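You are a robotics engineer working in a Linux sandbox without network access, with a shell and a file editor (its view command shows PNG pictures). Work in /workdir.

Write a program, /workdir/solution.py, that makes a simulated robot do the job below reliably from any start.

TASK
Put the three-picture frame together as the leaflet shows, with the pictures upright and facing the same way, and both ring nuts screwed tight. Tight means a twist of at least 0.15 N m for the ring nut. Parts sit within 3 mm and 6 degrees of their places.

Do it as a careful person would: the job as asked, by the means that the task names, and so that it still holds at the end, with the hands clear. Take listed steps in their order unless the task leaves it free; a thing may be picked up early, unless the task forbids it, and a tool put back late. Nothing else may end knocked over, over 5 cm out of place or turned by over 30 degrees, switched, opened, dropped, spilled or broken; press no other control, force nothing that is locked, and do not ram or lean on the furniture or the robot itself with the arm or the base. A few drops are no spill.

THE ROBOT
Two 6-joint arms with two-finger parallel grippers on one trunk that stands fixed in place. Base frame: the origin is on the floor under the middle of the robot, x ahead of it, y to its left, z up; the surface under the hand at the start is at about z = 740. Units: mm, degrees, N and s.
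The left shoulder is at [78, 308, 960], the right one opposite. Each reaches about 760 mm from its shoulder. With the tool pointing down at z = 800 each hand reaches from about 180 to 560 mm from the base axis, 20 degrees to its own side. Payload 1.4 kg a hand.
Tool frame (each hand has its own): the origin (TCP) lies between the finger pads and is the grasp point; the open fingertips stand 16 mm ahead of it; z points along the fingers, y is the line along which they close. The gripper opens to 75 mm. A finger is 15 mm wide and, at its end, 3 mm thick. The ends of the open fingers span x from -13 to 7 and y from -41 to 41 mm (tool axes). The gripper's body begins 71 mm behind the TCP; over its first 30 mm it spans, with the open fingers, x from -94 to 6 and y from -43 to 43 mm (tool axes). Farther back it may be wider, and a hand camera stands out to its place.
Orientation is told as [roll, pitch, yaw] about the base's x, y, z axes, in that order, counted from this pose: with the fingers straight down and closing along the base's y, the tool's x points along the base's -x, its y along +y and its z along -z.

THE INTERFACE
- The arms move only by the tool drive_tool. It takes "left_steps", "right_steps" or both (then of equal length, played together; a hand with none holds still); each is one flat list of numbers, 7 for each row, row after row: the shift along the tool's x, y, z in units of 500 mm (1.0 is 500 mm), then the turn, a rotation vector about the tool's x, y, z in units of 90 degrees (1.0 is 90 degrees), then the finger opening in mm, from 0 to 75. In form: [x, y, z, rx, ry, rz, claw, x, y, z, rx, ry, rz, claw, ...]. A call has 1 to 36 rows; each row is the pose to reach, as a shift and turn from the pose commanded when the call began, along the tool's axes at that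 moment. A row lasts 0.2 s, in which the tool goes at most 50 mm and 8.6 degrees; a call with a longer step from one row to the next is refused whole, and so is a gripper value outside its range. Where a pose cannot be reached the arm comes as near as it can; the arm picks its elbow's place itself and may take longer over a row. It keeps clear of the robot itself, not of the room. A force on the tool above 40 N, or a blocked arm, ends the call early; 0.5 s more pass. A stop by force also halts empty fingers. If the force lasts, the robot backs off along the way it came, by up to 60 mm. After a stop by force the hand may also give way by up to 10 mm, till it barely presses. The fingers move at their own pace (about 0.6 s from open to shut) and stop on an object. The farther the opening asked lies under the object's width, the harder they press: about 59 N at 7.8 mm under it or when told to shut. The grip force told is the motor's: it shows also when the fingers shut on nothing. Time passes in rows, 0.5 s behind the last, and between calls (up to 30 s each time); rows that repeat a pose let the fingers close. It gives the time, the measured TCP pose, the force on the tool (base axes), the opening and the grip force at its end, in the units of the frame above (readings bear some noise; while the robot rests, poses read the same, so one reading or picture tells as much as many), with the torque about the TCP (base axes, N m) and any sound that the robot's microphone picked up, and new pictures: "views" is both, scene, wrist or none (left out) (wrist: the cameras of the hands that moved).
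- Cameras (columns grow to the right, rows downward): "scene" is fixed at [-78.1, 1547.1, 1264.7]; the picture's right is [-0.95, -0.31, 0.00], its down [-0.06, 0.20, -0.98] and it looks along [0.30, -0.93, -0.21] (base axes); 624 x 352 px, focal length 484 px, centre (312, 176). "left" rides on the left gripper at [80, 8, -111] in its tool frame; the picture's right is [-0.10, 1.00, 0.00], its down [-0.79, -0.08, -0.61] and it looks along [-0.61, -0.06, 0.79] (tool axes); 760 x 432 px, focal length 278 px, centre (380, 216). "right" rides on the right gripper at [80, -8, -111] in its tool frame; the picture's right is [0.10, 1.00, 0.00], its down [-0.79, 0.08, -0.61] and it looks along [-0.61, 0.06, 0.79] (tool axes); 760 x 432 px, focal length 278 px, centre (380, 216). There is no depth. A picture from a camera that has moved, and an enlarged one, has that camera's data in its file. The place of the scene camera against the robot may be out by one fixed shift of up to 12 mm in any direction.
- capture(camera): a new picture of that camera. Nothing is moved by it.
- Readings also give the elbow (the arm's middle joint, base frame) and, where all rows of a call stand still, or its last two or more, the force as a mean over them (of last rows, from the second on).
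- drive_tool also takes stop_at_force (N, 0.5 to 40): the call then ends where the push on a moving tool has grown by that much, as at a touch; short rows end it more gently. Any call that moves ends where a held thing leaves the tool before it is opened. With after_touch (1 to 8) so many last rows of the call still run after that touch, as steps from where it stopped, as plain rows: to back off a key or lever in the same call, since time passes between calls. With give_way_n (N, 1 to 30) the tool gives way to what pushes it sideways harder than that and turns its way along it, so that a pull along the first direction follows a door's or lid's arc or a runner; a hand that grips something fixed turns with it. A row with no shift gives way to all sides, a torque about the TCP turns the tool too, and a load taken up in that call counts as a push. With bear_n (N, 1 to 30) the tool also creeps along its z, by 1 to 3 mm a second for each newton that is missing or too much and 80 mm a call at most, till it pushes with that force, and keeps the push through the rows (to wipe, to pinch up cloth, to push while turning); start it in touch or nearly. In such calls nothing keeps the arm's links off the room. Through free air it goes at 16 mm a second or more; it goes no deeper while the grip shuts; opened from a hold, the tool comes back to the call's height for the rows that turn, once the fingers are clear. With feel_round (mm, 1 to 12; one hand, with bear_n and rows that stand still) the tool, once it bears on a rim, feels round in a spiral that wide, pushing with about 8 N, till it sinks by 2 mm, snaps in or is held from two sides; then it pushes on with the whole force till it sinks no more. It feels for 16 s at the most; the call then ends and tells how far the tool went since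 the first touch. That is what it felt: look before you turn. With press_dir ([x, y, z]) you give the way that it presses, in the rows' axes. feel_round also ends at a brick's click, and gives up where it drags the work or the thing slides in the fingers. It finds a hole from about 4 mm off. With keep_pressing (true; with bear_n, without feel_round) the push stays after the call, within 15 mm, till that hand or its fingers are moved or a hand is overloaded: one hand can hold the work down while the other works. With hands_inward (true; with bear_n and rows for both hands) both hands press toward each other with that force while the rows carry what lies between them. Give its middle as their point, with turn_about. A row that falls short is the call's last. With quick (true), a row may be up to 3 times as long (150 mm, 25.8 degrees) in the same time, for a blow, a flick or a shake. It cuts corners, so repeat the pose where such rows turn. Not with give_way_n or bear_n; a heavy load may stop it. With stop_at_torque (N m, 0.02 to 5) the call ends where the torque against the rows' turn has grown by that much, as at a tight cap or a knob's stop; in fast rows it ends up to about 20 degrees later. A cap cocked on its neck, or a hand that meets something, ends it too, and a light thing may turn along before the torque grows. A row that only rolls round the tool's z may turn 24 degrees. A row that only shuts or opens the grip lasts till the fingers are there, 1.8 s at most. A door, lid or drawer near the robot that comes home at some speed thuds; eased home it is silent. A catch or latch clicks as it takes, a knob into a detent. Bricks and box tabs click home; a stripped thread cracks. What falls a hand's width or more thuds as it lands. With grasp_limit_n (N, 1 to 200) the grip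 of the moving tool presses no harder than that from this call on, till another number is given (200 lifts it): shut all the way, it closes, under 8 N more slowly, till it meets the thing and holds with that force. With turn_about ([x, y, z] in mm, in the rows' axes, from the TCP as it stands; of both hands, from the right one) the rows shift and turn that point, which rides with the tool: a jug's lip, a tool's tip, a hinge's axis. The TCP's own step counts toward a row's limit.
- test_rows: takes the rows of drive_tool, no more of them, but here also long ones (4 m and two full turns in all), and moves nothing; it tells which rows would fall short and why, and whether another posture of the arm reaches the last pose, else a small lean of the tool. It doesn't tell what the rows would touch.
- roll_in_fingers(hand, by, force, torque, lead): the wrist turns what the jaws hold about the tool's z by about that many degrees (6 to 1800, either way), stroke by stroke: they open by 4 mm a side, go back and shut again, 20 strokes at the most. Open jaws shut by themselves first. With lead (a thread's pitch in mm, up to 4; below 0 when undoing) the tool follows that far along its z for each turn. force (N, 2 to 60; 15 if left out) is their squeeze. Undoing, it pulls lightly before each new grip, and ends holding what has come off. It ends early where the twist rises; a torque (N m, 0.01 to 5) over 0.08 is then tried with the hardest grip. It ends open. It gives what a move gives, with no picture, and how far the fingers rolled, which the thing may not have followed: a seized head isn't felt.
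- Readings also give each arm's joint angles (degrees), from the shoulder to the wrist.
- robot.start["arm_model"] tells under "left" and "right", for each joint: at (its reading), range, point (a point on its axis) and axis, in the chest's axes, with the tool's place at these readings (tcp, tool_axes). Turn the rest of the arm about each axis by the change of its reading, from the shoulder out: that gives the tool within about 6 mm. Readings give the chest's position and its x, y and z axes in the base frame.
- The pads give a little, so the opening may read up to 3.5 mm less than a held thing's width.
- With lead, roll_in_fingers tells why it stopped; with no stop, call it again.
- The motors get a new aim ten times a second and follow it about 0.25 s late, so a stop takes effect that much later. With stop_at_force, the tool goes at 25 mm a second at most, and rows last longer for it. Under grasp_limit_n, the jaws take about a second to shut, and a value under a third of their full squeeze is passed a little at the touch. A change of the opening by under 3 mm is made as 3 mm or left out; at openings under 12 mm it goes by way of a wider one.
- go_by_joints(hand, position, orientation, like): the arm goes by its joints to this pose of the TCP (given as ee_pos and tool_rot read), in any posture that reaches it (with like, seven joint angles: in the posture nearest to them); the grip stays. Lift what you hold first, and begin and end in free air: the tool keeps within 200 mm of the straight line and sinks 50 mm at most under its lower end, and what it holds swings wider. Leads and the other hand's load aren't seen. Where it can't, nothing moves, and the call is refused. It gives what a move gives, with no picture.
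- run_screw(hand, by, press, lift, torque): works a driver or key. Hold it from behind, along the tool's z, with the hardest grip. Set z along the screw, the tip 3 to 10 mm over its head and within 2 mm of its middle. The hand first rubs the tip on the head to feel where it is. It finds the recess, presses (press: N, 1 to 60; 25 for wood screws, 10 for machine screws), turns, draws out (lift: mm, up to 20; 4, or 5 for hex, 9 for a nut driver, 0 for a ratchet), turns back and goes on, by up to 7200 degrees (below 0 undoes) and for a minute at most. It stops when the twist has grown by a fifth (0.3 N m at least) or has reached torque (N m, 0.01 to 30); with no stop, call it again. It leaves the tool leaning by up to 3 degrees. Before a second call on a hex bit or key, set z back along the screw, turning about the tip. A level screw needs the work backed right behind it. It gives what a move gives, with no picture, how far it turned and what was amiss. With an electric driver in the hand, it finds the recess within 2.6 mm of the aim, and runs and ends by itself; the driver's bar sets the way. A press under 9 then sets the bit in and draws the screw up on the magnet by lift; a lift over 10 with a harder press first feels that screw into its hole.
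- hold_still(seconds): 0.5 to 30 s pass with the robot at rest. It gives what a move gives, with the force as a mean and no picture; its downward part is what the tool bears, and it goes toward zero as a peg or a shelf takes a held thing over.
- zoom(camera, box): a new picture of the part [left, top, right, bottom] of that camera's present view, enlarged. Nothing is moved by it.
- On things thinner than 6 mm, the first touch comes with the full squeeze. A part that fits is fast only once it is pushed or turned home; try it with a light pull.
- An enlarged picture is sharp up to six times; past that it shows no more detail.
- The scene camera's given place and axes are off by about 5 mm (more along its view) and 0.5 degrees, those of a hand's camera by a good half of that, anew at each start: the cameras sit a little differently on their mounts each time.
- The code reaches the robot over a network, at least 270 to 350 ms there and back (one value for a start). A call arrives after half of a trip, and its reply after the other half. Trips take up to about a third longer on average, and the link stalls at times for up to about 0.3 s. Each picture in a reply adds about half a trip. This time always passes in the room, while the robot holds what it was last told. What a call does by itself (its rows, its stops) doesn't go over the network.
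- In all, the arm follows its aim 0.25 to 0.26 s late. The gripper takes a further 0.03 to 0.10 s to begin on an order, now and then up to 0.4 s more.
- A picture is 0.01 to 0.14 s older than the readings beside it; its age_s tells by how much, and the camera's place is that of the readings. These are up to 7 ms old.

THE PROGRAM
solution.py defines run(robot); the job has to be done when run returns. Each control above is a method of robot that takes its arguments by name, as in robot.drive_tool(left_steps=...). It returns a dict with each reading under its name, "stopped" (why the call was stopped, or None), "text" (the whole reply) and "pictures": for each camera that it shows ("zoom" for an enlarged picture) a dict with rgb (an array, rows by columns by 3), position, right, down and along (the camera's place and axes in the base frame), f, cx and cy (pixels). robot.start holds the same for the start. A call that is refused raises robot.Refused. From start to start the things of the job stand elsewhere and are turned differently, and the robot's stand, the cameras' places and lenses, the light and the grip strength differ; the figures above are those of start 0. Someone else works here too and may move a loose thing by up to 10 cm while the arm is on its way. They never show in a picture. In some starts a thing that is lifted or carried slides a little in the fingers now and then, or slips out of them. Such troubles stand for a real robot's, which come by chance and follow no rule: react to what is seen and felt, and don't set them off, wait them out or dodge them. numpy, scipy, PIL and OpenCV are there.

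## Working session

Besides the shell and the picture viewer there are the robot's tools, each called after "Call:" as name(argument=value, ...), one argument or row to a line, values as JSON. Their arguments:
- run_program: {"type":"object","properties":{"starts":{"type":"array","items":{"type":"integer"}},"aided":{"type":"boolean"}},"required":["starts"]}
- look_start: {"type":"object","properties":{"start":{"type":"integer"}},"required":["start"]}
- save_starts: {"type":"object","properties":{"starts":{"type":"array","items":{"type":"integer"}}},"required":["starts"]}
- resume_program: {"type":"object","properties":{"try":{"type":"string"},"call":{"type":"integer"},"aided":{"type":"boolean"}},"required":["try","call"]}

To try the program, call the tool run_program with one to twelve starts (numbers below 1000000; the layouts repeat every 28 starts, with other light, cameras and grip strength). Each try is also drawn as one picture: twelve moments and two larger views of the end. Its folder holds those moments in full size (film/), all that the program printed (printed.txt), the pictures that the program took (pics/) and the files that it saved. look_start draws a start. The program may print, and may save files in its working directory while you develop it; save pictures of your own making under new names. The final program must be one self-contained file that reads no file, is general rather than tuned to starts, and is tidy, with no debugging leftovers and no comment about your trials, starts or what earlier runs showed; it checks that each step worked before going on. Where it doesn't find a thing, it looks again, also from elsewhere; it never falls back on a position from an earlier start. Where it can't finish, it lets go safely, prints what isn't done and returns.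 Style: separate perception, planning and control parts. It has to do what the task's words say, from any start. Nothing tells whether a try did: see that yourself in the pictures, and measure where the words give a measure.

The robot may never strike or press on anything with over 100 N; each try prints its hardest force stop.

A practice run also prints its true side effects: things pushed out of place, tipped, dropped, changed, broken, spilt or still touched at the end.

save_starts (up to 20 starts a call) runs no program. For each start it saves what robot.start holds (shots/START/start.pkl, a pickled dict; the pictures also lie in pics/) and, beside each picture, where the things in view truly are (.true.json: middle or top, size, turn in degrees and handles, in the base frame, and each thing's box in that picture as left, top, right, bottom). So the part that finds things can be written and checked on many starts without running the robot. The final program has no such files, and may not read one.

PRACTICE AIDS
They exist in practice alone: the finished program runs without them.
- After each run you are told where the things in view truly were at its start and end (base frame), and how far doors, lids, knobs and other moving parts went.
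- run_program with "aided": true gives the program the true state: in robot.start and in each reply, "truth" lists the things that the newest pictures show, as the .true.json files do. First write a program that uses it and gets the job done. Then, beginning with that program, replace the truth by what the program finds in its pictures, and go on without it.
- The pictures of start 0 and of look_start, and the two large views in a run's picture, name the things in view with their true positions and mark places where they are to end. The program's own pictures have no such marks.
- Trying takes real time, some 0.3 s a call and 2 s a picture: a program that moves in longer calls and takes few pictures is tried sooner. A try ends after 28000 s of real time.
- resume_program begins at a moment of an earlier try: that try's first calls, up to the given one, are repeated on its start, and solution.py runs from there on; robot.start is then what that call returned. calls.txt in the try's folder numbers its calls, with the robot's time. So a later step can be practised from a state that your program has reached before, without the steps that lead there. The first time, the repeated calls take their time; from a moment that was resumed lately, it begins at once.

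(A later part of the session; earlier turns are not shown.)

```bash
cd /workdir; ls; wc -l src/*.py; cat mk.sh; cat nt
```

```text
blob.sh
dev
dump.py
k0.py
lib0.py
mk.sh
mont.py
nt
pics
runs
shots
solution.py
src
src_030
start0
t.py
view
    35 src/dev_base.py
     1 src/dev_blob.py
    19 src/dev_collect.py
    10 src/dev_full.py
    20 src/dev_ik.py
    18 src/dev_j.py
    11 src/dev_nut.py
    43 src/dev_post.py
    16 src/dev_probe.py
     8 src/dev_survey.py
    79 src/dev_truth.py
    55 src/off.py
   219 src/p10_geom.py
   264 src/p20_fit.py
   164 src/p30_parts.py
   114 src/p40_spot.py
   211 src/p50_map.py
   171 src/p60_plan.py
    51 src/p61_grips.py
   162 src/p70_ctrl.py
   191 src/p80_skills.py
   108 src/p85_survey.py
   378 src/p90_job.py
     8 src/p99_run.py
  2356 total
#!/bin/bash
cat src/p[0-9]*.py > solution.py
if [ -n "$1" ]; then cat src/dev_base.py "$@" >> solution.py; fi
python3 -c "import solution"
#!/bin/bash
for d in "$@"; do echo "== $d"; grep -v '^  v.*\] sd' runs/$d/notes.txt | cut -c1-${W:-130}; done
```

```bash
cd /workdir; cat src/p00*.py src/p10_geom.py src/p70_ctrl.py
```

```text
"""Assembles the three-picture frame with two soft arms, guided by the hand cameras.

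Units are mm and degrees. A pose is a 4 x 4 matrix, in the base frame unless its name says otherwise; most of the
geometry also takes stacks of poses. A nudge is a six-vector: a shift and a rotation vector along a pose's own axes.
"""
import itertools
from collections import namedtuple
from contextlib import suppress
from dataclasses import dataclass
from functools import cached_property, lru_cache, partial

import cv2
import numpy as np
from scipy.linalg import block_diag
from scipy.spatial.transform import Rotation

# ======================================================================================================================
# Geometry
# ======================================================================================================================

EX, EY, EZ = np.eye(3)


def pose(p=(0, 0, 0), R=np.eye(3)):
    p, R = np.asarray(p, float), np.asarray(R, float)
    T = np.zeros(np.broadcast_shapes(p.shape[:-1], R.shape[:-2]) + (4, 4))
    T[..., :3, :3], T[..., :3, 3], T[..., 3, 3] = R, p, 1
    return T


def shift(x=0.0, y=0.0, z=0.0):
    return pose(np.stack(np.broadcast_arrays(x, y, z), -1))


def turn(axis, degrees):
    """A pure rotation about the axis 0, 1 or 2."""
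    c, s = np.cos(np.radians(degrees)), np.sin(np.radians(degrees))
    i, j = (axis + 1) % 3, (axis + 2) % 3
    T = pose(np.zeros(np.shape(degrees) + (3,)))
    T[..., i, i], T[..., i, j], T[..., j, i], T[..., j, j] = c, -s, s, c
    return T


def inv(T):
    R = np.swapaxes(T[..., :3, :3], -1, -2)
    return pose(-(R @ T[..., :3, 3:])[..., 0], R)


def apply(T, points):
    moved = np.asarray(points, float) @ np.swapaxes(T[..., :3, :3], -1, -2)
    return moved + (T[..., None, :3, 3] if T.ndim > 2 else T[:3, 3])


def nudge(d):
    d = np.asarray(d, float)
    return pose(d[..., :3], Rotation.from_rotvec(d[..., 3:], degrees=True).as_matrix())


def offset(A, B):
    """The nudge that takes A to B."""
    D = inv(A) @ B
    return np.concatenate([D[..., :3, 3], Rotation.from_matrix(D[..., :3, :3]).as_rotvec(degrees=True)], -1)


def adjoint(T):
    """Turns a nudge of the pose T into the same motion as a nudge of the frame that T is given in."""
    R, p = T[:3, :3], T[:3, 3]
    return np.block([[R, np.radians(np.cross(p, R.T).T)], [np.zeros((3, 3)), R]])


def spread(*sigmas):
    return np.diag(np.square(np.hstack(sigmas).astype(float)))


def unit(v):
    return v / np.maximum(np.linalg.norm(v, axis=-1, keepdims=True), 1e-9)


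def tilt_of(T):
    return np.degrees(np.arccos(np.clip(T[..., 2, 2], -1, 1)))


def yaw_of(T):
    return np.degrees(np.arctan2(-T[..., 0, 1], T[..., 1, 1]))


def wrap(degrees, period=360.0):
    return (degrees + period / 2) % period - period / 2


def lattice(*axes):
    return np.stack(np.meshgrid(*axes, indexing="ij"), -1).reshape(-1, len(axes)).astype(float)


def corners_of(box):
    return lattice(*np.transpose(box))


def stack(poses):
    return np.concatenate([np.reshape(T, (-1, 4, 4)) for T in poses])


# ======================================================================================================================
# The robot's build
# ======================================================================================================================

SENSE = {"left": -1, "right": 1}
FINGERS_DOWN = turn(1, 180)
JOINT_AXES = (2, 1, 1, 1, 0, 2)
JOINT_ZEROS = np.array([0, 0, 90, 90, 90, 0])
JOINT_PLACES = np.array([(0, 0, 0), (20, 0, 0), (0, 0, 264), (245, 0, 60), (0, 0, -74), (0, 0, 0)], float)
JOINT_RANGES = np.array([(-140, -80, 26, -83, 8, -112), (165, 110, 168, 83, 172, 112)], float)
FLANGE = shift(-44, 0, -166.3) @ FINGERS_DOWN
LINK_WEIGHTS = np.array([0, 11.8, 9.8, 4.4, 3.9, 6.9])
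LINK_MIDDLES = np.array([(0, 0, 0), (0, 0, 132), (125, 0, 55), (20, 0, -50), (0, 0, -35), (-10, 0, -70)], float)
WIDEST = 75.0


def shoulder(side):
    return np.array([60.0, -300.0 * SENSE[side], 960.0])


def joint_senses(side):
    s = SENSE[side]
    return np.array([s, 1, 1, 1, -s, -s])


def joint_turns(side, q):
    angles = (np.asarray(q, float) - JOINT_ZEROS) * joint_senses(side)
    return [turn(axis, angles[..., k]) for k, axis in enumerate(JOINT_AXES)]


def links(side, q, seats=pose(JOINT_PLACES)):
    """The poses of the six joints and, last, of the tool; `seats` tells how each joint sits on the one before."""
    poses = [pose(shoulder(side))]
    for seat, rotation in zip(seats, joint_turns(side, q)):
        poses.append(poses[-1] @ seat @ rotation)
    return np.stack(poses[1:] + [poses[-1] @ FLANGE], -3)


def tool_at(side, q):
    return links(side, q)[..., 6, :, :]


def joints_for(side, T, loosely=False):
    """The joint angles, elbow up, that give the tool this pose. Where there are none within the ranges: NaN, or
    with `loosely` some that come near it."""
    wrist = T @ inv(FLANGE)
    x, y, z = np.moveaxis(wrist[..., :3, 3] - shoulder(side), -1, 0)
    azimuth = np.degrees(np.arctan2(y, x))
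    R = turn(2, -azimuth) @ wrist
    pitch = np.arctan2(R[..., 0, 2], R[..., 2, 2])
    out, up = np.hypot(x, y) - 20 + 74 * np.sin(pitch), z + 74 * np.cos(pitch)
    upper, fore = 264, np.hypot(245, 60)
    bend = (out ** 2 + up ** 2 - upper ** 2 - fore ** 2) / (2 * upper * fore)
    bend = np.arccos(np.clip(bend, -1, 1))
    lift = np.arctan2(out, up) - np.arctan2(fore * np.sin(bend), upper + fore * np.cos(bend))
    elbow = bend + np.arctan2(60, 245)
    angles = np.stack([np.radians(azimuth), lift, elbow - np.pi / 2, pitch + np.pi / 2 - lift - elbow,
                       np.arcsin(np.clip(-R[..., 1, 2], -1, 1)), np.arctan2(R[..., 1, 0], R[..., 1, 1])], -1)
    q = np.degrees(angles) * joint_senses(side) + JOINT_ZEROS
    allowed = np.all((q >= JOINT_RANGES[0]) & (q <= JOINT_RANGES[1]), -1)
    return np.where(allowed[..., None] | loosely, q, np.nan)


def joint_jacobian(side, q):
    """The nudge of the tool for one degree of each joint."""
    poses = links(side, q)
    return np.stack([adjoint(inv(poses[6]) @ poses[k])[:, 3 + axis] for k, axis in enumerate(JOINT_AXES)], 1) * joint_senses(side)


def weight_torques(side, q):
    """Roughly the torques, in N m, with which the arm's own weight loads its joints."""
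    poses = links(side, q)[..., :6, :3, :]
    middles = (poses[..., :3] @ LINK_MIDDLES[..., None])[..., 0] + poses[..., 3]
    torques = []
    for k, axis in enumerate(JOINT_AXES):
        lever = ((middles[..., k:, :] - poses[..., k:k + 1, :, 3]) * LINK_WEIGHTS[k:, None]).sum(-2) / 1000
        torques.append((np.cross(lever, -EZ) * poses[..., k, :, axis]).sum(-1))
    return np.stack(torques, -1) * joint_senses(side)


def camera_mount(side):
    """The hand camera's drawn pose on the tool; its axes are the picture's right, its down and the way it looks."""
    s = -SENSE[side]
    axes = np.array([[-0.0975 * s, 0.995, 0], [-0.786, -0.077 * s, -0.613], [-0.61, -0.06 * s, 0.79]]).T
    return pose((80, 8 * s, -111), Rotation.from_matrix(axes).as_matrix())


def finger_section(z):
    """A finger's far end along the tool's x, and its thickness, at this height along the tool's z."""
    return np.interp(z, (-56, -44, -28, -8, 16), (-94, -94, -52, -30, -7)), np.interp(z, (-56, -20, -8, 16), (25, 10, 6.5, 3))


def gripper_boxes(opening):
    """Boxes in the tool frame that enclose the hand, apart from its camera."""
    boxes = [((-94, -max(43, opening / 2 + 25), -101), (7, max(43, opening / 2 + 25), -50)), ((-82, -38, -200), (-6, 38, -101))]
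    levels = (16, 12, 8, 4, 0, -6, -12, -20, -28, -36, -50)
    for front, back in zip(levels, levels[1:]):
        far, thickness = finger_section(back)
        boxes += [((far, opening / 2, back), (7, opening / 2 + thickness, front)),
                  ((far, -opening / 2 - thickness, back), (7, -opening / 2, front))]
    return np.array(boxes, float)


@lru_cache(maxsize=32)
def gripper_balls(opening):
    """Balls (x, y, z, radius) in the tool frame that stand for the whole hand in clearance checks."""
    balls = []
    for z in (16, 12, 8, 4, 0, -5, -10, -16, -22, -28, -34, -39, -44, -50):
        far, thickness = finger_section(z)
        across = (far, 7) if z < 16 else (far, -2.5, 2.5, 7)
        balls += [(x, s * y, z, 0) for x in across for y in (opening / 2, opening / 2 + thickness) for s in (-1, 1)]
    balls += [(x, y, z, 8) for x in np.linspace(-88, 0, 7) for y in np.linspace(-37, 37, 6) for z in (-60, -90)]
    balls += [(x, 0, -122, r) for x, r in ((88, 22), (60, 16), (35, 16), (10, 16))]
    balls += [(-44, 0, -120, 36), (-44, 0, -166, 48), (-44, 0, -215, 48)]
    return np.array(balls, float)


# ======================================================================================================================
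# Control: the link to the robot, and arms that make up for their own friction
# ======================================================================================================================

class Link:
    """Makes the calls, and hands every reading on to the map."""

    def __init__(self, robot, world):
        self.robot, self.world = robot, world
        self.read(robot.start)

    def call(self, control, **arguments):
        try:
            reply = getattr(self.robot, control)(**arguments)
        except self.robot.Refused as refusal:
            raise Trouble(f"{control} was refused: {refusal}") from refusal
        self.read(reply)
        return reply

    def read(self, reply):
        for side, hand in self.world.hands.items():
            if side + "_ee_pos" not in reply:
                continue
            q = np.delete(np.array(reply[side + "_joint angles"], float), 2)
            tool = pose(reply[side + "_ee_pos"], Rotation.from_euler("xyz", reply[side + "_tool_rot"], degrees=True).as_matrix())
            J = joint_jacobian(side, q)
            q += np.linalg.solve(J.T @ J + 0.5 * np.eye(6), J.T @ offset(tool_at(side, q), tool @ FINGERS_DOWN))
            if hand.reading is not None:
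                hand.play = np.clip(hand.play - (q - hand.reading) / 0.15, -1, 1)
                self.world.moved(hand, np.abs(q - hand.reading).max())
            hand.reading, hand.opening = q, float(reply[side + "_grip_width"])


class Arm:
    """Moves one hand. A joint stops short of its command by a lag that depends on the way it last went;
    the commands lead by that lag, which is learned as the arm moves."""
    FRICTION = np.array([0.38, 0.8, 0.68, 0.42, 0.42, 0.4])

    def __init__(self, link, hand):
        self.link, self.hand, self.side = link, hand, hand.side
        self.commanded, self.jaws = None, WIDEST
        self.centre, self.band = np.zeros(6), self.FRICTION.copy()
        self.synchronise()

    def synchronise(self):
        """Gives the arm an absolute command, so that the rows that follow start from a known pose."""
        q = np.clip(self.hand.reading + self.centre, *JOINT_RANGES)
        self.commanded = tool_at(self.side, q)
        angles = Rotation.from_matrix((self.commanded @ inv(FINGERS_DOWN))[:3, :3]).as_euler("xyz", degrees=True)
        self.link.call("go_by_joints", hand=self.side, position=self.commanded[:3, 3].tolist(), orientation=angles.tolist(),
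                       like=np.insert(q, 2, 0).tolist())

    def send(self, poses, jaws=None, **options):
        """Commands these poses, a row each. Any stop is trouble, unless it only tells that something shifted in the
        jaws as they moved."""
        standing, self.jaws = jaws is not None, self.jaws if jaws is None else float(jaws)
        while len(poses):
            rows = np.c_[offset(self.commanded, poses) / (500, 500, 500, 90, 90, 90), np.full(len(poses), self.jaws)][:36]
            rows = rows[np.maximum.accumulate(np.linalg.norm(rows[:, 3:6], axis=1)) < 1.9]
            reply = self.link.call("drive_tool", **{self.side + "_steps": rows.ravel().tolist()}, **options)
            self.commanded, poses = poses[len(rows) - 1], poses[len(rows):]
            astray = np.linalg.norm(self.commanded[:3, 3] - tool_at(self.side, self.hand.reading)[:3, 3]) > 35
            if reply["stopped"] or astray:
                self.synchronise()
                if not standing:
                    raise Trouble(f"the {self.side} arm was stopped: {reply['stopped'] or 'it fell short'}")
                return self.link.call("drive_tool", **{self.side + "_steps": [0, 0, 0, 0, 0, 0, self.jaws] * 3})
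        return reply

    def follow(self, path, learn=0.4, **options):
        """Takes the joints along a path. Where nothing is in the way, the share `learn` of the miss corrects the lag."""
        hand, path = self.hand, np.asarray(path, float)
        if not np.isfinite(path).all():
            raise Trouble(f"the {self.side} arm cannot reach")
        anchor = hand.joints
        way, run, aims = np.zeros(6), np.zeros(6), []
        for q in path:
            going = np.abs(q - anchor) > np.where(way == np.sign(q - anchor), 0.0, 0.03)
            turned = going & (np.sign(q - anchor) != way)
            run = np.where(turned, 0, run) + going * np.abs(q - anchor)
            way, anchor = np.where(going, np.sign(q - anchor), way), np.where(going, q, anchor)
            aims.append(anchor + way * self.band * np.interp(run, (0, 0.1, 0.8, 2), (0.2, 0.62, 0.8, 1)))
        poses = tool_at(self.side, np.array(aims) + self.centre)
        first = offset(self.commanded, poses[0])
        halfway = [self.commanded @ nudge(first / 2)] if np.abs(first / (30, 30, 30, 4, 4, 4)).max() > 1 else []
        reply = self.send(stack([*halfway, poses]), **options)
        hand.play = np.where(run > 1.0, -way, hand.play)
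        short = learn * np.clip(anchor - hand.joints, -1, 1) * (run > 0.5)
        self.centre += 0.8 * short
        self.band = np.clip(self.band + 0.2 * short * way, 0.6 * self.FRICTION, 1.5 * self.FRICTION)
        return reply

    def glide(self, *goals, pace=6.0, about=(0, 0, 0), **options):
        """Goes through the tool poses on straight lines for the tool's point `about`, by `pace` mm a row.
        A wrist joint that would only stick and slip is held still, and the big joints make up for it."""
        hand, point = self.hand, pose(about)
        corners = [T @ point for T in (hand.pose, *goals)]
        poses = []
        for a, b in zip(corners, corners[1:]):
            d = offset(a, b)
            count = int(max(np.linalg.norm(d[:3]) / pace, np.linalg.norm(d[3:]) / min(0.6 * pace, 5.0))) + 1
            poses.append(a @ nudge(np.outer(np.arange(1, count + 1) / count, d)) @ inv(point))
        path = hand.joints_for(stack(poses))
        still = (np.abs(path - hand.joints).max(0) < 0.55) & (np.arange(6) > 2)
        J = (adjoint(inv(point)) @ joint_jacobian(self.side, hand.joints))[:3]
        withheld = (path - hand.joints) * still
        path = path - withheld + np.pad(withheld @ np.linalg.solve(J[:, :3], J).T, ((0, 0), (0, 3)))
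        return self.follow(path, **options)

    def trim(self, step):
        """Turns some joints by small angles. Each swings out first, so that it always comes in from the same side."""
        out = -np.array([1.2, 1.8, 1.8, 2, 2, 2.5]) * (step != 0)
        self.follow(self.hand.joints + step + np.outer((0.7, 1, 1, 0.75, 0.5, 0.3, 0.15, 0.05, 0), out), learn=0.7)

    def dip(self, degrees):
        """Lowers the tool by the shoulder alone: the other joints stay stuck, so the way is known exactly."""
        self.follow(self.hand.joints + np.outer((0.6, 1), degrees * np.eye(6)[1]), learn=0)

    def set_jaws(self, opening, rows=3, **options):
        return self.send(stack([self.commanded] * rows), opening, **options)


class Eye:
    """Takes pictures with one hand's camera and corrects the map by them."""

    def __init__(self, link, hand):
        self.link, self.world, self.hand = link, link.world, hand
        first = Shot(link.robot.start["pictures"][hand.side])
        self.focal, self.size = first.f, first.size

    def shoot(self, points=None, margin=12.0):
        """The whole picture, or the closest enlargement that shows these points with a margin in mm."""
        if points is not None:
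            seen = apply(inv(self.hand.camera), np.reshape(points, (-1, 3)))
            pixels = self.focal * seen[:, :2] / np.maximum(seen[:, 2:], 1) + self.size / 2
            rim = self.focal * margin / max(seen[:, 2].min(), 50)
            half = self.size / 2 * max(1 / 6, ((np.ptp(pixels, axis=0) + 2 * rim) / self.size).max())
            if half[0] < 0.42 * self.size[0]:
                middle = np.clip((pixels.min(0) + pixels.max(0)) / 2, half, self.size - half)
                reply = self.link.call("zoom", camera=self.hand.side, box=np.r_[middle - half, middle + half].tolist())
                return Shot(reply["pictures"]["zoom"])
        return Shot(self.link.call("capture", camera=self.hand.side)["pictures"][self.hand.side])

    def trial(self, shot, body, shape=None):
        """Fits a thing where it is expected. The fit agrees if enough of the outline lies there, and the thing
        counts as found if enough of it shows as well."""
        seen, _, doubt = self.world.expect(body, self.hand)
        shape = shape or body.kind.shape
        fit = fit_shape(shape, seen, shot, self.world.blockers(self.hand, body), doubt + shape.error)
        step = offset(seen, fit.seen)
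        fit.agrees = fit.support > max(0.55, 0.95 - 0.05 * fit.pieces) and step @ np.linalg.solve(doubt + shape.error, step) < 60
        fit.found = fit.agrees and fit.pieces >= 8
        return fit

    def fit(self, shot, body, shape=None):
        """Fits a thing, and corrects the map if the fit agrees."""
        fit = self.trial(shot, body, shape)
        if fit.agrees:
            self.world.saw(body, self.hand, fit, (shape or body.kind.shape).error)
        return fit

cat: 'src/p00*.py': No such file or directory
```

```bash
cd /workdir; cat src/p20_fit.py src/p30_parts.py
```

```text
# ======================================================================================================================
# Perception: fitting the outlines of known shapes to pictures
# ======================================================================================================================

# The way in which the colour changes on leaving a thing across its edge. ANY has no fixed way; NONE is not used.
NONE, ANY, DARK, TEAL, BRASS, GOLD, PALE, INK = range(-1, 7)
TINTS = np.array([[0, 0, 0], [0.4, 0.4, 0.2], [0.7, -0.28, -0.28], [-0.25, -0.25, 0.8], [-0.5, -0.5, 0.3],
                  [-0.15, -0.3, -0.55], [0.25, 0.35, 0.4]], np.float32)
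OPPONENT = np.array([[1 / 3, 0.8, 0.4], [1 / 3, -0.8, 0.4], [1 / 3, 0.0, -0.8]], np.float32)


class Shot:
    """One picture, whole or enlarged, with the pixel maths of its camera."""

    def __init__(self, picture):
        self.rgb = np.asarray(picture["rgb"])[..., :3]
        self.f = float(picture["f"])
        self.centre = np.array([picture["cx"], picture["cy"]], float) - 0.5
        self.size = np.array(self.rgb.shape[1::-1], float)
        self.smooth = cv2.GaussianBlur(self.rgb.astype(np.float32), (0, 0), 0.7)
        self._edge_maps = {}

    def project(self, points):
        return self.f * points[..., :2] / np.maximum(points[..., 2:], 1.0) + self.centre

    def rays(self, pixels):
        pixels = np.asarray(pixels, float)
        return np.concatenate([(pixels - self.centre) / self.f, np.ones(pixels.shape[:-1] + (1,))], -1)

    def inside(self, pixels, margin=0.0):
        return np.all((pixels >= margin) & (pixels <= self.size - 1 - margin), axis=-1)

    def lookup(self, image, pixels):
        u = np.rint(np.clip(pixels, 0, self.size - 1)).astype(int)
        return image[u[..., 1], u[..., 0]]

    def edge_maps(self, tint, blur):
        """For twelve outward directions: how well an edge of this tint is supported within `blur` pixels."""
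        if (tint, 0) not in self._edge_maps:
            image = cv2.GaussianBlur(self.smooth, (0, 0), 0.7)
            value = image.mean(2) if tint == ANY else image @ TINTS[tint]
            gx, gy = (cv2.Sobel(value, cv2.CV_32F, i, 1 - i, scale=0.125) for i in (1, 0))
            size = np.hypot(gx, gy) + 1e-6
            contrast = (size / (cv2.blur(image.mean(2), (7, 7)) + 25)) ** 2
            strength = 255 * contrast / (contrast + 0.035 ** 2)
            maps = []
            for angle in np.arange(12, dtype=np.float32) * np.float32(np.pi / 6):
                agree = (gx * np.cos(angle) + gy * np.sin(angle)) / size
                agree = np.square(agree if tint == ANY else np.maximum(agree, 0))
                maps.append((strength * agree * agree * agree).astype(np.uint8))
            self._edge_maps[tint, 0] = maps
        if (tint, blur) not in self._edge_maps:
            reach = np.ones((blur | 1, blur | 1), np.uint8)
            self._edge_maps[tint, blur] = np.array([cv2.GaussianBlur(cv2.dilate(m, reach), (0, 0), blur / 2)
                                                    for m in self._edge_maps[tint, 0]])
        return self._edge_maps[tint, blur]


class Shape:
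    """Straight edges and cylinders that show in a picture, and the boxes that hide what lies behind them.
    No picture tells the shape's pose better than to `mm` and `degrees`."""

    def __init__(self, mm=0.08, degrees=0.08):
        self.edges, self.cylinders, self.boxes = [], [], np.zeros((0, 2, 3))
        self.error = spread([mm] * 3, [degrees] * 3)

    def ridge(self, a, b, face, other, tint, crease=NONE):
        """A convex edge between two faces; `crease` is its tint where both of them show."""
        self.edges.append((np.array([a, b], float), np.array([face, other], float), tint, crease, False))

    def mark(self, a, b, face, outward, tint):
        """A border within one face, or of a face whose neighbour does not matter."""
        self.edges.append((np.array([a, b], float), np.array([face, outward], float), tint, tint, True))

    def patch(self, corners, face, tint):
        """The border of a patch whose corners run counter-clockwise about the normal of its face."""
        for a, b in zip(corners, np.roll(corners, -1, 0)):
            self.mark(a, b, face, np.cross(b - a, face), tint)

    def loft(self, rings, tint, crease=NONE):
        """A body through counter-clockwise rings of corners, from the lowest ring to the highest."""
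        rings = np.asarray(rings, float)
        ahead = np.roll(rings, -1, 1)
        sides = unit(np.cross((ahead - rings)[:-1], np.diff(rings, axis=0)))
        faces = np.concatenate([np.broadcast_to(-EZ, rings[:1].shape), sides, np.broadcast_to(EZ, rings[:1].shape)])
        for level, k in np.ndindex(*rings.shape[:2]):
            self.ridge(rings[level, k], ahead[level, k], faces[level, k], faces[level + 1, k], tint, crease)
            if level < len(sides) and np.cross(sides[level, k - 1], sides[level, k])[2] > 0:
                self.ridge(rings[level, k], rings[level + 1, k], sides[level, k - 1], sides[level, k], tint, crease)

    def cylinder(self, a, b, radius, tint):
        self.cylinders.append((np.array([a, b], float), radius, tint))

    def solid(self, low, high):
        self.boxes = np.concatenate([self.boxes, [[low, high]]])

    @cached_property
    def _edge_table(self):
        return [np.array(column) for column in zip(*self.edges)]

    def outline(self, eye):
        """The edges seen from this point: their ends, ordered so that the outside lies to the left, and their tints."""
        ends, faces, tints, creases, flat = self._edge_table
        facing = np.einsum("nfi,ni->nf", faces, unit(eye - ends.mean(1)))
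        both = ~flat & (facing.min(1) > 0.02)
        tints = np.where(both, creases, tints)
        keep = np.where(flat, facing[:, 0] > 0.1, facing.max(1) > 0.02) & (tints != NONE)
        ends, out, tints = ends[keep], np.where((flat | both)[:, None], faces[:, 1], faces.sum(1))[keep], tints[keep]
        if self.cylinders:
            axes, radii, kinds = (np.array(column) for column in zip(*self.cylinders))
            along, toward = unit(axes[:, 1] - axes[:, 0]), eye - axes[:, 0]
            toward = toward - along * (along * toward).sum(1, keepdims=True)
            near = np.minimum(radii / np.linalg.norm(toward, axis=1), 0.99)[:, None]
            for sign in (-1, 1):
                aside = radii[:, None] * (near * unit(toward) + sign * np.sqrt(1 - near ** 2) * np.cross(along, unit(toward)))
                ends, out, tints = np.r_[ends, axes + aside[:, None]], np.r_[out, aside], np.r_[tints, kinds]
        ordered = (np.cross(ends[:, 1] - ends[:, 0], ends[:, 0] - eye) * out).sum(1) > 0
        return np.where(ordered[:, None, None], ends, ends[:, ::-1]), tints


def hidden(points, blockers):
    """Which points, given in the camera, lie behind one of the blockers: (pose in the camera, boxes, growth)."""
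    result = np.zeros(len(points), bool)
    for seen, boxes, grow in blockers:
        back = inv(seen)
        eye, ray = back[:3, 3], points @ back[:3, :3].T
        ray = np.where(np.abs(ray) < 1e-6, 1e-6, ray)[:, None]
        a, b = (boxes[:, 0] - grow - eye) / ray, (boxes[:, 1] + grow - eye) / ray
        enter, leave = np.minimum(a, b).max(2), np.maximum(a, b).min(2)
        result |= ((enter < leave) & (enter < 1) & (enter > 0)).any(1)
    return result


def visible_pieces(shape, seen, shot, blockers, length=None):
    """Cuts the outline of a shape, at the pose `seen` in the camera, into pieces of about `length` pixels."""
    length = length or 14 * (shot.f / 278) ** 0.5
    ends, tints = shape.outline(inv(seen)[:3, 3])
    rays = unit(apply(seen, ends))
    span = shot.f * np.linalg.norm(np.cross(rays[:, 0], rays[:, 1]), axis=1)
    counts = np.where(span > 3, np.minimum(span // length + 1, 200), 0).astype(int)
    edge = np.repeat(np.arange(len(ends)), counts)
    index = np.arange(len(edge)) - np.repeat(np.cumsum(counts) - counts, counts)
    trim = np.minimum(0.2, (1.5 + shot.f / 600) / span[edge])[:, None]
    along = trim + (1 - 2 * trim) * (index[:, None] + (0, 1)) / counts[edge, None]
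    pieces = ends[edge, :1] + along[..., None] * (ends[edge, 1:] - ends[edge, :1])
    points = apply(seen, pieces.reshape(-1, 3))
    good = (points[:, 2] > 20) & shot.inside(shot.project(points), 3)
    good[good] = ~hidden(points[good], [(seen, shape.boxes, -0.4)] + blockers)
    good = good.reshape(-1, 2).all(1)
    return pieces[good], tints[edge[good]]


def outward(ends):
    return unit(ends[..., 1, :] - ends[..., 0, :]) @ np.array([[0.0, -1.0], [1.0, 0.0]])


def pixel_jacobian(shot, seen, points, normals):
    """Pixels that each point moves along its normal for a unit nudge of the shape."""
    c = apply(seen, points)
    pull = shot.f / c[:, 2:] * np.c_[normals, -(normals * c[:, :2]).sum(1) / c[:, 2]] @ seen[:3, :3]
    return np.c_[pull, np.radians(np.cross(points, pull))]


def edge_candidates(shot, ends, tints, reach, count=4):
    """The strongest edges across each piece: their outward distances from it in pixels and their strengths."""
    along = np.linspace(0, 1, 10)[None, :, None, None]
    across = np.arange(-reach - 2, reach + 2.01, 0.5)
    grid = (ends[:, None, None, 0] * (1 - along) + ends[:, None, None, 1] * along
            + across[:, None] * outward(ends)[:, None, None])
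    flat = grid.reshape(-1, len(across), 2).astype(np.float32)
    strip = cv2.remap(shot.smooth, flat[..., 0], flat[..., 1], cv2.INTER_CUBIC, borderMode=cv2.BORDER_REPLICATE)
    profile = strip.reshape(len(ends), 10, -1, 3).mean(1)
    profile = cv2.GaussianBlur(profile, (0, 1), sigmaX=1.0 if shot.f < 500 else 2.0, borderType=cv2.BORDER_REPLICATE)
    change = profile[:, 2:] - profile[:, :-2]
    slope = np.where(tints[:, None] == ANY, np.linalg.norm(change @ OPPONENT, axis=2),
                     np.einsum("nwc,nc->nw", change, TINTS[tints]))
    left, mid, right = slope[:, :-2], slope[:, 1:-1], slope[:, 2:]
    size = np.where((mid > left) & (mid >= right) & (mid > 0), mid / (profile[:, 2:-2].mean(2) + 25), 0)
    where = across[2:-2] + 0.25 * (left - right) / np.minimum(left - 2 * mid + right, -1e-6)
    best = np.argsort(-size, axis=1)[:, :count]
    size = np.take_along_axis(size, best, 1)
    return np.where(size > 0, np.take_along_axis(where, best, 1), 0), size ** 2 / (size ** 2 + 0.022 ** 2)


class Fit:
    """A shape's pose in the camera, the information (inverse covariance) that the picture gave about it,
    the share of its outline that was found, and the number of pieces in that outline."""

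    def __init__(self, seen, information=np.zeros((6, 6)), support=0.0, pieces=0):
        self.seen, self.information, self.support, self.pieces = seen, information, support, pieces


def refine(shape, seen, shot, blockers, doubt, prior, slack=(1.6, 0.8, 0.5)):
    """Pulls the outline onto the edges nearby. `doubt` is the covariance of the pose `prior`; `slack` tells
    how far off, in mm, edges are looked for in each round."""
    stiffness = np.linalg.inv(doubt)
    fit = Fit(seen)
    for give in slack:
        pieces, tints = visible_pieces(shape, seen, shot, blockers)
        if len(pieces) < 3:
            return Fit(seen)
        ends = shot.project(apply(seen, pieces))
        per_mm = shot.f / apply(seen, pieces.mean(1))[:, 2]
        where, strength = edge_candidates(shot, ends, tints, int(np.clip(2.5 * give * np.median(per_mm), 3, 40)))
        J = pixel_jacobian(shot, seen, pieces.mean(1), outward(ends))
        noise = 1.5 * np.hypot(0.35, 0.08 * per_mm)
        home, step = offset(seen, prior), np.zeros(6)
        for part in np.linspace(0, 1, 10):
            sigma = (np.maximum(give * per_mm, noise) ** (1 - part) * noise ** part)[:, None]
            weight = strength * np.exp(-0.5 * ((where - (J @ step)[:, None]) / sigma) ** 2)
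            weight /= weight.sum(1, keepdims=True) + 0.15
            scaled = weight * (1.5 / sigma) ** 2
            information = J.T @ (scaled.sum(1)[:, None] * J)
            step = np.linalg.solve(information + stiffness, J.T @ (scaled * where).sum(1) + stiffness @ home)
        seen = seen @ nudge(step)
        fit = Fit(seen, information, float(weight.sum(1).mean() / 0.87), len(J))
    return fit


def search(shape, seen, shot, blockers, doubt, blurs, tries=600):
    """Random search, within the covariance `doubt`, for the pose whose outline lies best on edges."""
    rng = np.random.default_rng(0)
    stiffness = np.linalg.inv(doubt)
    steps = rng.multivariate_normal(np.zeros(6), doubt, 4 * tries)
    best = seen
    for blur in blurs:
        pieces, tints = visible_pieces(shape, best, shot, blockers, 10)
        if len(pieces) < 4:
            break
        keep = np.unique(np.linspace(0, len(pieces) - 1, 130).astype(int))
        pieces, tints = pieces[keep], tints[keep]
        ends = shot.project(apply(seen @ nudge(steps), pieces.reshape(-1, 3))).reshape(len(steps), -1, 2, 2)
        normals, middle = outward(ends), ends.mean(2)
        direction = np.rint(np.arctan2(normals[..., 1], normals[..., 0]) * 6 / np.pi).astype(int) % 12
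        u = np.rint(np.clip(middle, 0, shot.size - 1)).astype(int)
        hits = np.zeros(direction.shape)
        for tint in np.unique(tints):
            k = tints == tint
            hits[:, k] = shot.edge_maps(tint, blur)[direction[:, k], u[:, k, 1], u[:, k, 0]] / 255
        score = np.where(shot.inside(middle), hits, 0.25).mean(1) - 0.004 * np.einsum("ni,ij,nj->n", steps, stiffness, steps)
        elite = steps[np.argsort(-score)[:30]]
        scatter = rng.multivariate_normal(np.zeros(6), 0.5 * np.cov(elite.T) + 1e-3 * doubt, tries)
        steps = np.r_[elite, elite[(30 * rng.random(tries) ** 2).astype(int)] + scatter * rng.choice([0.3, 1.0], (tries, 1))]
        best = seen @ nudge(elite[0])
    return best


def fit_shape(shape, expected, shot, blockers, doubt):
    """The best fit near the expected pose; a search comes first where the outline may lie far from it."""
    pieces, _ = visible_pieces(shape, expected, shot, blockers)
    if len(pieces) < 4:
        return Fit(expected)
    J = pixel_jacobian(shot, expected, pieces.mean(1), outward(shot.project(apply(expected, pieces))))
    pixels = np.sqrt(np.einsum("ni,ij,nj->n", J, doubt, J).mean())
    loose = pixels * apply(expected, pieces.mean(1))[:, 2].mean() / shot.f > 0.6
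    fit = refine(shape, expected, shot, blockers, doubt, expected, (1.6, 0.8, 0.5) if loose else (0.8, 0.5))
    if loose or fit.support < 0.7:
        blurs = (25, 15, 15, 9, 9, 5, 5, 3) if pixels > 20 else (15, 9, 9, 5, 5, 3) if pixels > 6 else (9, 5, 5, 3)
        other = refine(shape, search(shape, expected, shot, blockers, 1.5 * doubt, blurs), shot, blockers, doubt, expected)
        if other.support > fit.support + 0.02 and other.pieces > 0.5 * fit.pieces:
            return other
    return fit


# ======================================================================================================================
# The things of the job. Seen from the robot, x runs through the finished frame, y along it and z up.
# ======================================================================================================================

D = dict(rod=141.1, r=2.17, s1=40.57, s2=121.6, sx=10.35, sy=9.3, w=17.0, bz=-2.0, hz=-10.0, hin=17.6,
         px=10, py=8.95, gd=4.1, gw=3.35, pb=0.5, cw=35, ct=2.5, cb=0.5, hw=17, hl=150, hh=16, hr=3.4, hy=141.2, hb=12.2,
         nr=7.95, nh=13.95, nc=0.75, nz=25.2, nR=10.0, nt=2.03, nb=3.0, fx=6.3, fz=15.1, f2=-5.2, f3=-24.9, t1=3.12, t2=8.06)
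TABLE = 740.0
FLOOR_GIVE = 4.5
RAIL_TOP = 777.0
SOCKET_DEPTH = 10.0
SOCKETS = (-121.6, -40.55, 40.55, 121.6)
ROD = 141.1
ROD_TOP = 96.0
HEAD_SEAT, HEAD_TOP = 70.8, 86.8
THREAD_START = 91.2
THREAD_PITCH = 0.8


def ring_of(points, z):
    return np.c_[points, np.full(len(points), z)]


def rectangle(x, y):
    return np.array([(x, -y), (x, y), (-x, y), (-x, -y)], float)


def circle(radius, count=24):
    angles = np.arange(count) * 2 * np.pi / count
    return radius * np.c_[np.cos(angles), np.sin(angles)]


def finger_shape(opening, D=D):
    shape = Shape()
    for s in (-1, 1):
        y = s * opening / 2
        shape.mark((D["fx"], y, D["fz"]), (D["f2"], y, D["fz"]), -EZ, -s * EY, DARK)
        shape.mark((D["f2"], y, D["fz"]), (D["f3"], y, -8.9), EX, -s * EY, DARK)
        shape.mark((D["fx"], y + s * D["t1"], 13.1), (D["fx"], y + s * D["t2"], -14.9), EX, s * EY, DARK)
        shape.mark((D["fx"], y, D["fz"]), (D["fx"], y + s * 3, D["fz"]), EX, EZ, DARK)
    return shape


def foot_shape(D=D):
    """The foot rail in its holder, from the middle of its top face."""
    shape, w = Shape(), D["w"]
    shape.solid((-w, -150, -20), (w, 150, 0))
    for s in (-1, 1):
        shape.ridge((s * w, -150, 0), (s * w, 150, 0), EZ, s * EX, DARK)
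        shape.ridge((-w, s * 149.8, 0), (w, s * 149.8, 0), EZ, s * EY, DARK, ANY)
        shape.mark((s * w, -140, D["bz"]), (s * w, 140, D["bz"]), s * EX, EZ, GOLD)
        shape.mark((s * D["hin"], -148, D["hz"]), (s * D["hin"], 148, D["hz"]), s * EX, -EZ, DARK)
        shape.cylinder((0, s * D["rod"], 3), (0, s * D["rod"], 81), D["r"], BRASS)
        shape.cylinder((0, s * D["rod"], 84), (0, s * D["rod"], 93), 2.4, BRASS)
        shape.solid((-1.8, s * ROD - 1.8, 0), (1.8, s * ROD + 1.8, ROD_TOP))
    for y in (-D["s2"], -D["s1"], D["s1"], D["s2"]):
        shape.patch(ring_of(rectangle(D["sx"], D["sy"]) + (0, y), 0), EZ, DARK)
    return shape


def post_shape(D=D):
    """A post from the middle of its lower end; the grooves face along y."""
    def section(inset):
        x, y, slot, floor = D["px"] - inset, D["py"] - inset, D["gw"] + inset, D["py"] - D["gd"] - inset
        half = np.array([(x, y), (slot, y), (slot, floor), (-slot, floor), (-slot, y), (-x, y)])
        return np.r_[half, -half]
    shape = Shape()
    shape.loft([ring_of(section(0), 0), ring_of(section(0), 86)], TEAL, ANY)
    shape.solid((D["gw"], -D["py"], 0), (D["px"], D["py"], 86))
    shape.solid((-D["px"], -D["py"], 0), (-D["gw"], D["py"], 86))
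    shape.solid((-D["px"], D["gd"] - D["py"], 0), (D["px"], D["py"] - D["gd"], 86))
    return shape


def card_shape(D=D):
    """A picture from the middle of its lower edge; it faces along -x."""
    shape = Shape()
    shape.loft([ring_of(rectangle(D["ct"], D["cw"]), z) for z in (0, 70)], ANY, ANY)
    shape.solid((-2.5, -35, 0), (2.5, 35, 70))
    return shape


def head_shape(D=D):
    """The head rail from the middle of its underside."""
    shape = Shape()
    shape.loft([ring_of(rectangle(D["hw"], D["hl"]), z) for z in (0, D["hh"])], DARK, ANY)
    shape.solid((-17, -150, 0), (17, 150, 16))
    for s in (-1, 1):
        shape.patch(ring_of(circle(D["hr"], 10) + (0, s * D["hy"]), D["hh"]), EZ, DARK)
        shape.mark((s * D["hw"], -140, D["hb"]), (s * D["hw"], 140, D["hb"]), s * EX, EZ, GOLD)
    return shape


def nut_shape(D=D):
    """A ring nut from the middle of its seating face; one looks through its ring along x."""
    shape, r, c, h = Shape(), D["nr"], D["nc"], D["nh"]
    shape.loft([ring_of(circle(radius), z) for radius, z in ((r - c, 0), (r, c), (r, h - c), (r - c, h))], BRASS)
    for box in ((5.4, 5.4), (7.1, 2.8), (2.8, 7.1)):
        shape.solid((-box[0], -box[1], 0), (box[0], box[1], h))
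    ring = np.c_[np.zeros(12), circle(D["nR"], 12) + (0, D["nz"])]
    for a, b in zip(ring, np.roll(ring, -1, 0)):
        if a[2] + b[2] > 2 * D["nz"] - 17.5:
            shape.cylinder(a, b, D["nt"], BRASS)
    return shape


def tray_shape():
    """A tray from the middle of its underside."""
    shape = Shape(1.5, 0.5)
    shape.loft([ring_of(rectangle(161, 101), 0), ring_of(rectangle(165, 105), 11)], PALE)
    return shape


def leaflet_shape():
    """The leaflet, which stands like a tent, from the middle of the table under it."""
    shape = Shape(2.0, 0.7)
    corners = np.array([(-96, 210, 0), (-96, -210, 0), (37, -210, 265), (37, 210, 265)], float)
    face = unit(np.array([-265.0, 0, 133]))
    for a, b in ((0, 1), (1, 2), (3, 0)):
        shape.mark(corners[a], corners[b], face, np.cross(corners[b] - corners[a], face), PALE)
    return shape


class Kind:
    """What things of one sort share: outline, boxes that hide (screen) and boxes to keep clear of (bounds)."""

    def __init__(self, name, shape, bounds):
        self.name, self.shape, self.bounds = name, shape, np.array(bounds, float)
        self.screen = shape.boxes if shape and len(shape.boxes) else self.bounds
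        low, high = self.bounds[:, 0].min(0), self.bounds[:, 1].max(0)
        self.middle, self.size = (low + high) / 2, (high - low).max()

    @cached_property
    def balls(self):
        """Points along the edges of the bounds, and balls (x, y, z, radius) that fill them."""
        balls = []
        for low, high in self.bounds:
            radius = (high - low).min() / 2
            steps = [np.linspace(a + radius, b - radius, int(np.ceil((b - a - 2 * radius) / 9)) + 1) for a, b in zip(low, high)]
            balls.append(ring_of(list(itertools.product(*steps)), radius))
            balls += [ring_of(np.linspace(a, b, int(np.abs(a - b).sum() / 14) + 2), 0)
                      for a, b in itertools.combinations(corners_of((low, high)), 2) if np.count_nonzero(a - b) == 1]
        return np.unique(np.concatenate(balls), axis=0)


FOOT = Kind("foot rail", foot_shape(), [((-17, -150, -20), (17, 150, 0))] + [((-2.2, y - 2.2, 0), (2.2, y + 2.2, ROD_TOP)) for y in (-ROD, ROD)])
HOLDER = Kind("holder", None, [((-40, -167, -37), (40, 167, -11))])
POST = Kind("post", post_shape(), [((-10, -9, 0), (10, 9, 86))])
CARD = Kind("picture", card_shape(), [((-2.5, -35, 0), (2.5, 35, 70))])
HEAD = Kind("head rail", head_shape(), [((-17, -150, 0), (17, 150, 16))])
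NUT = Kind("ring nut", nut_shape(), [((-8, -8, 0), (8, 8, 14)), ((-2, -12, 14), (2, 12, 37))])
COLLAR = Kind("collar", None, [((-17, -16, -3), (17, 16, 13))])
STAND = Kind("picture stand", None, [((-10.5, -43, -3), (10.5, 43, 15))])
TRAY = Kind("tray", tray_shape(), [((-165, -105, 0), (165, 105, 5 - FLOOR_GIVE))]
            + [((x - 3, -105, 0), (x + 3, 105, 12 - FLOOR_GIVE)) for x in (-162, 162)]
            + [((-165, y - 3, 0), (165, y + 3, 12 - FLOOR_GIVE)) for y in (-102, 102)])
PEG = Kind("peg", None, [((-2, -2, 0), (2, 2, 10))])
LEAFLET = Kind("leaflet", leaflet_shape(), [((-96 + 16 * k, -210, 0), (96, 210, 33 * (k + 1))) for k in range(8)])

SUPPORTS = {FOOT: HOLDER, POST: COLLAR, CARD: STAND}
RING = np.array([0, 0, 25.2])
LYING = shift(z=11.15) @ turn(1, 105)
```

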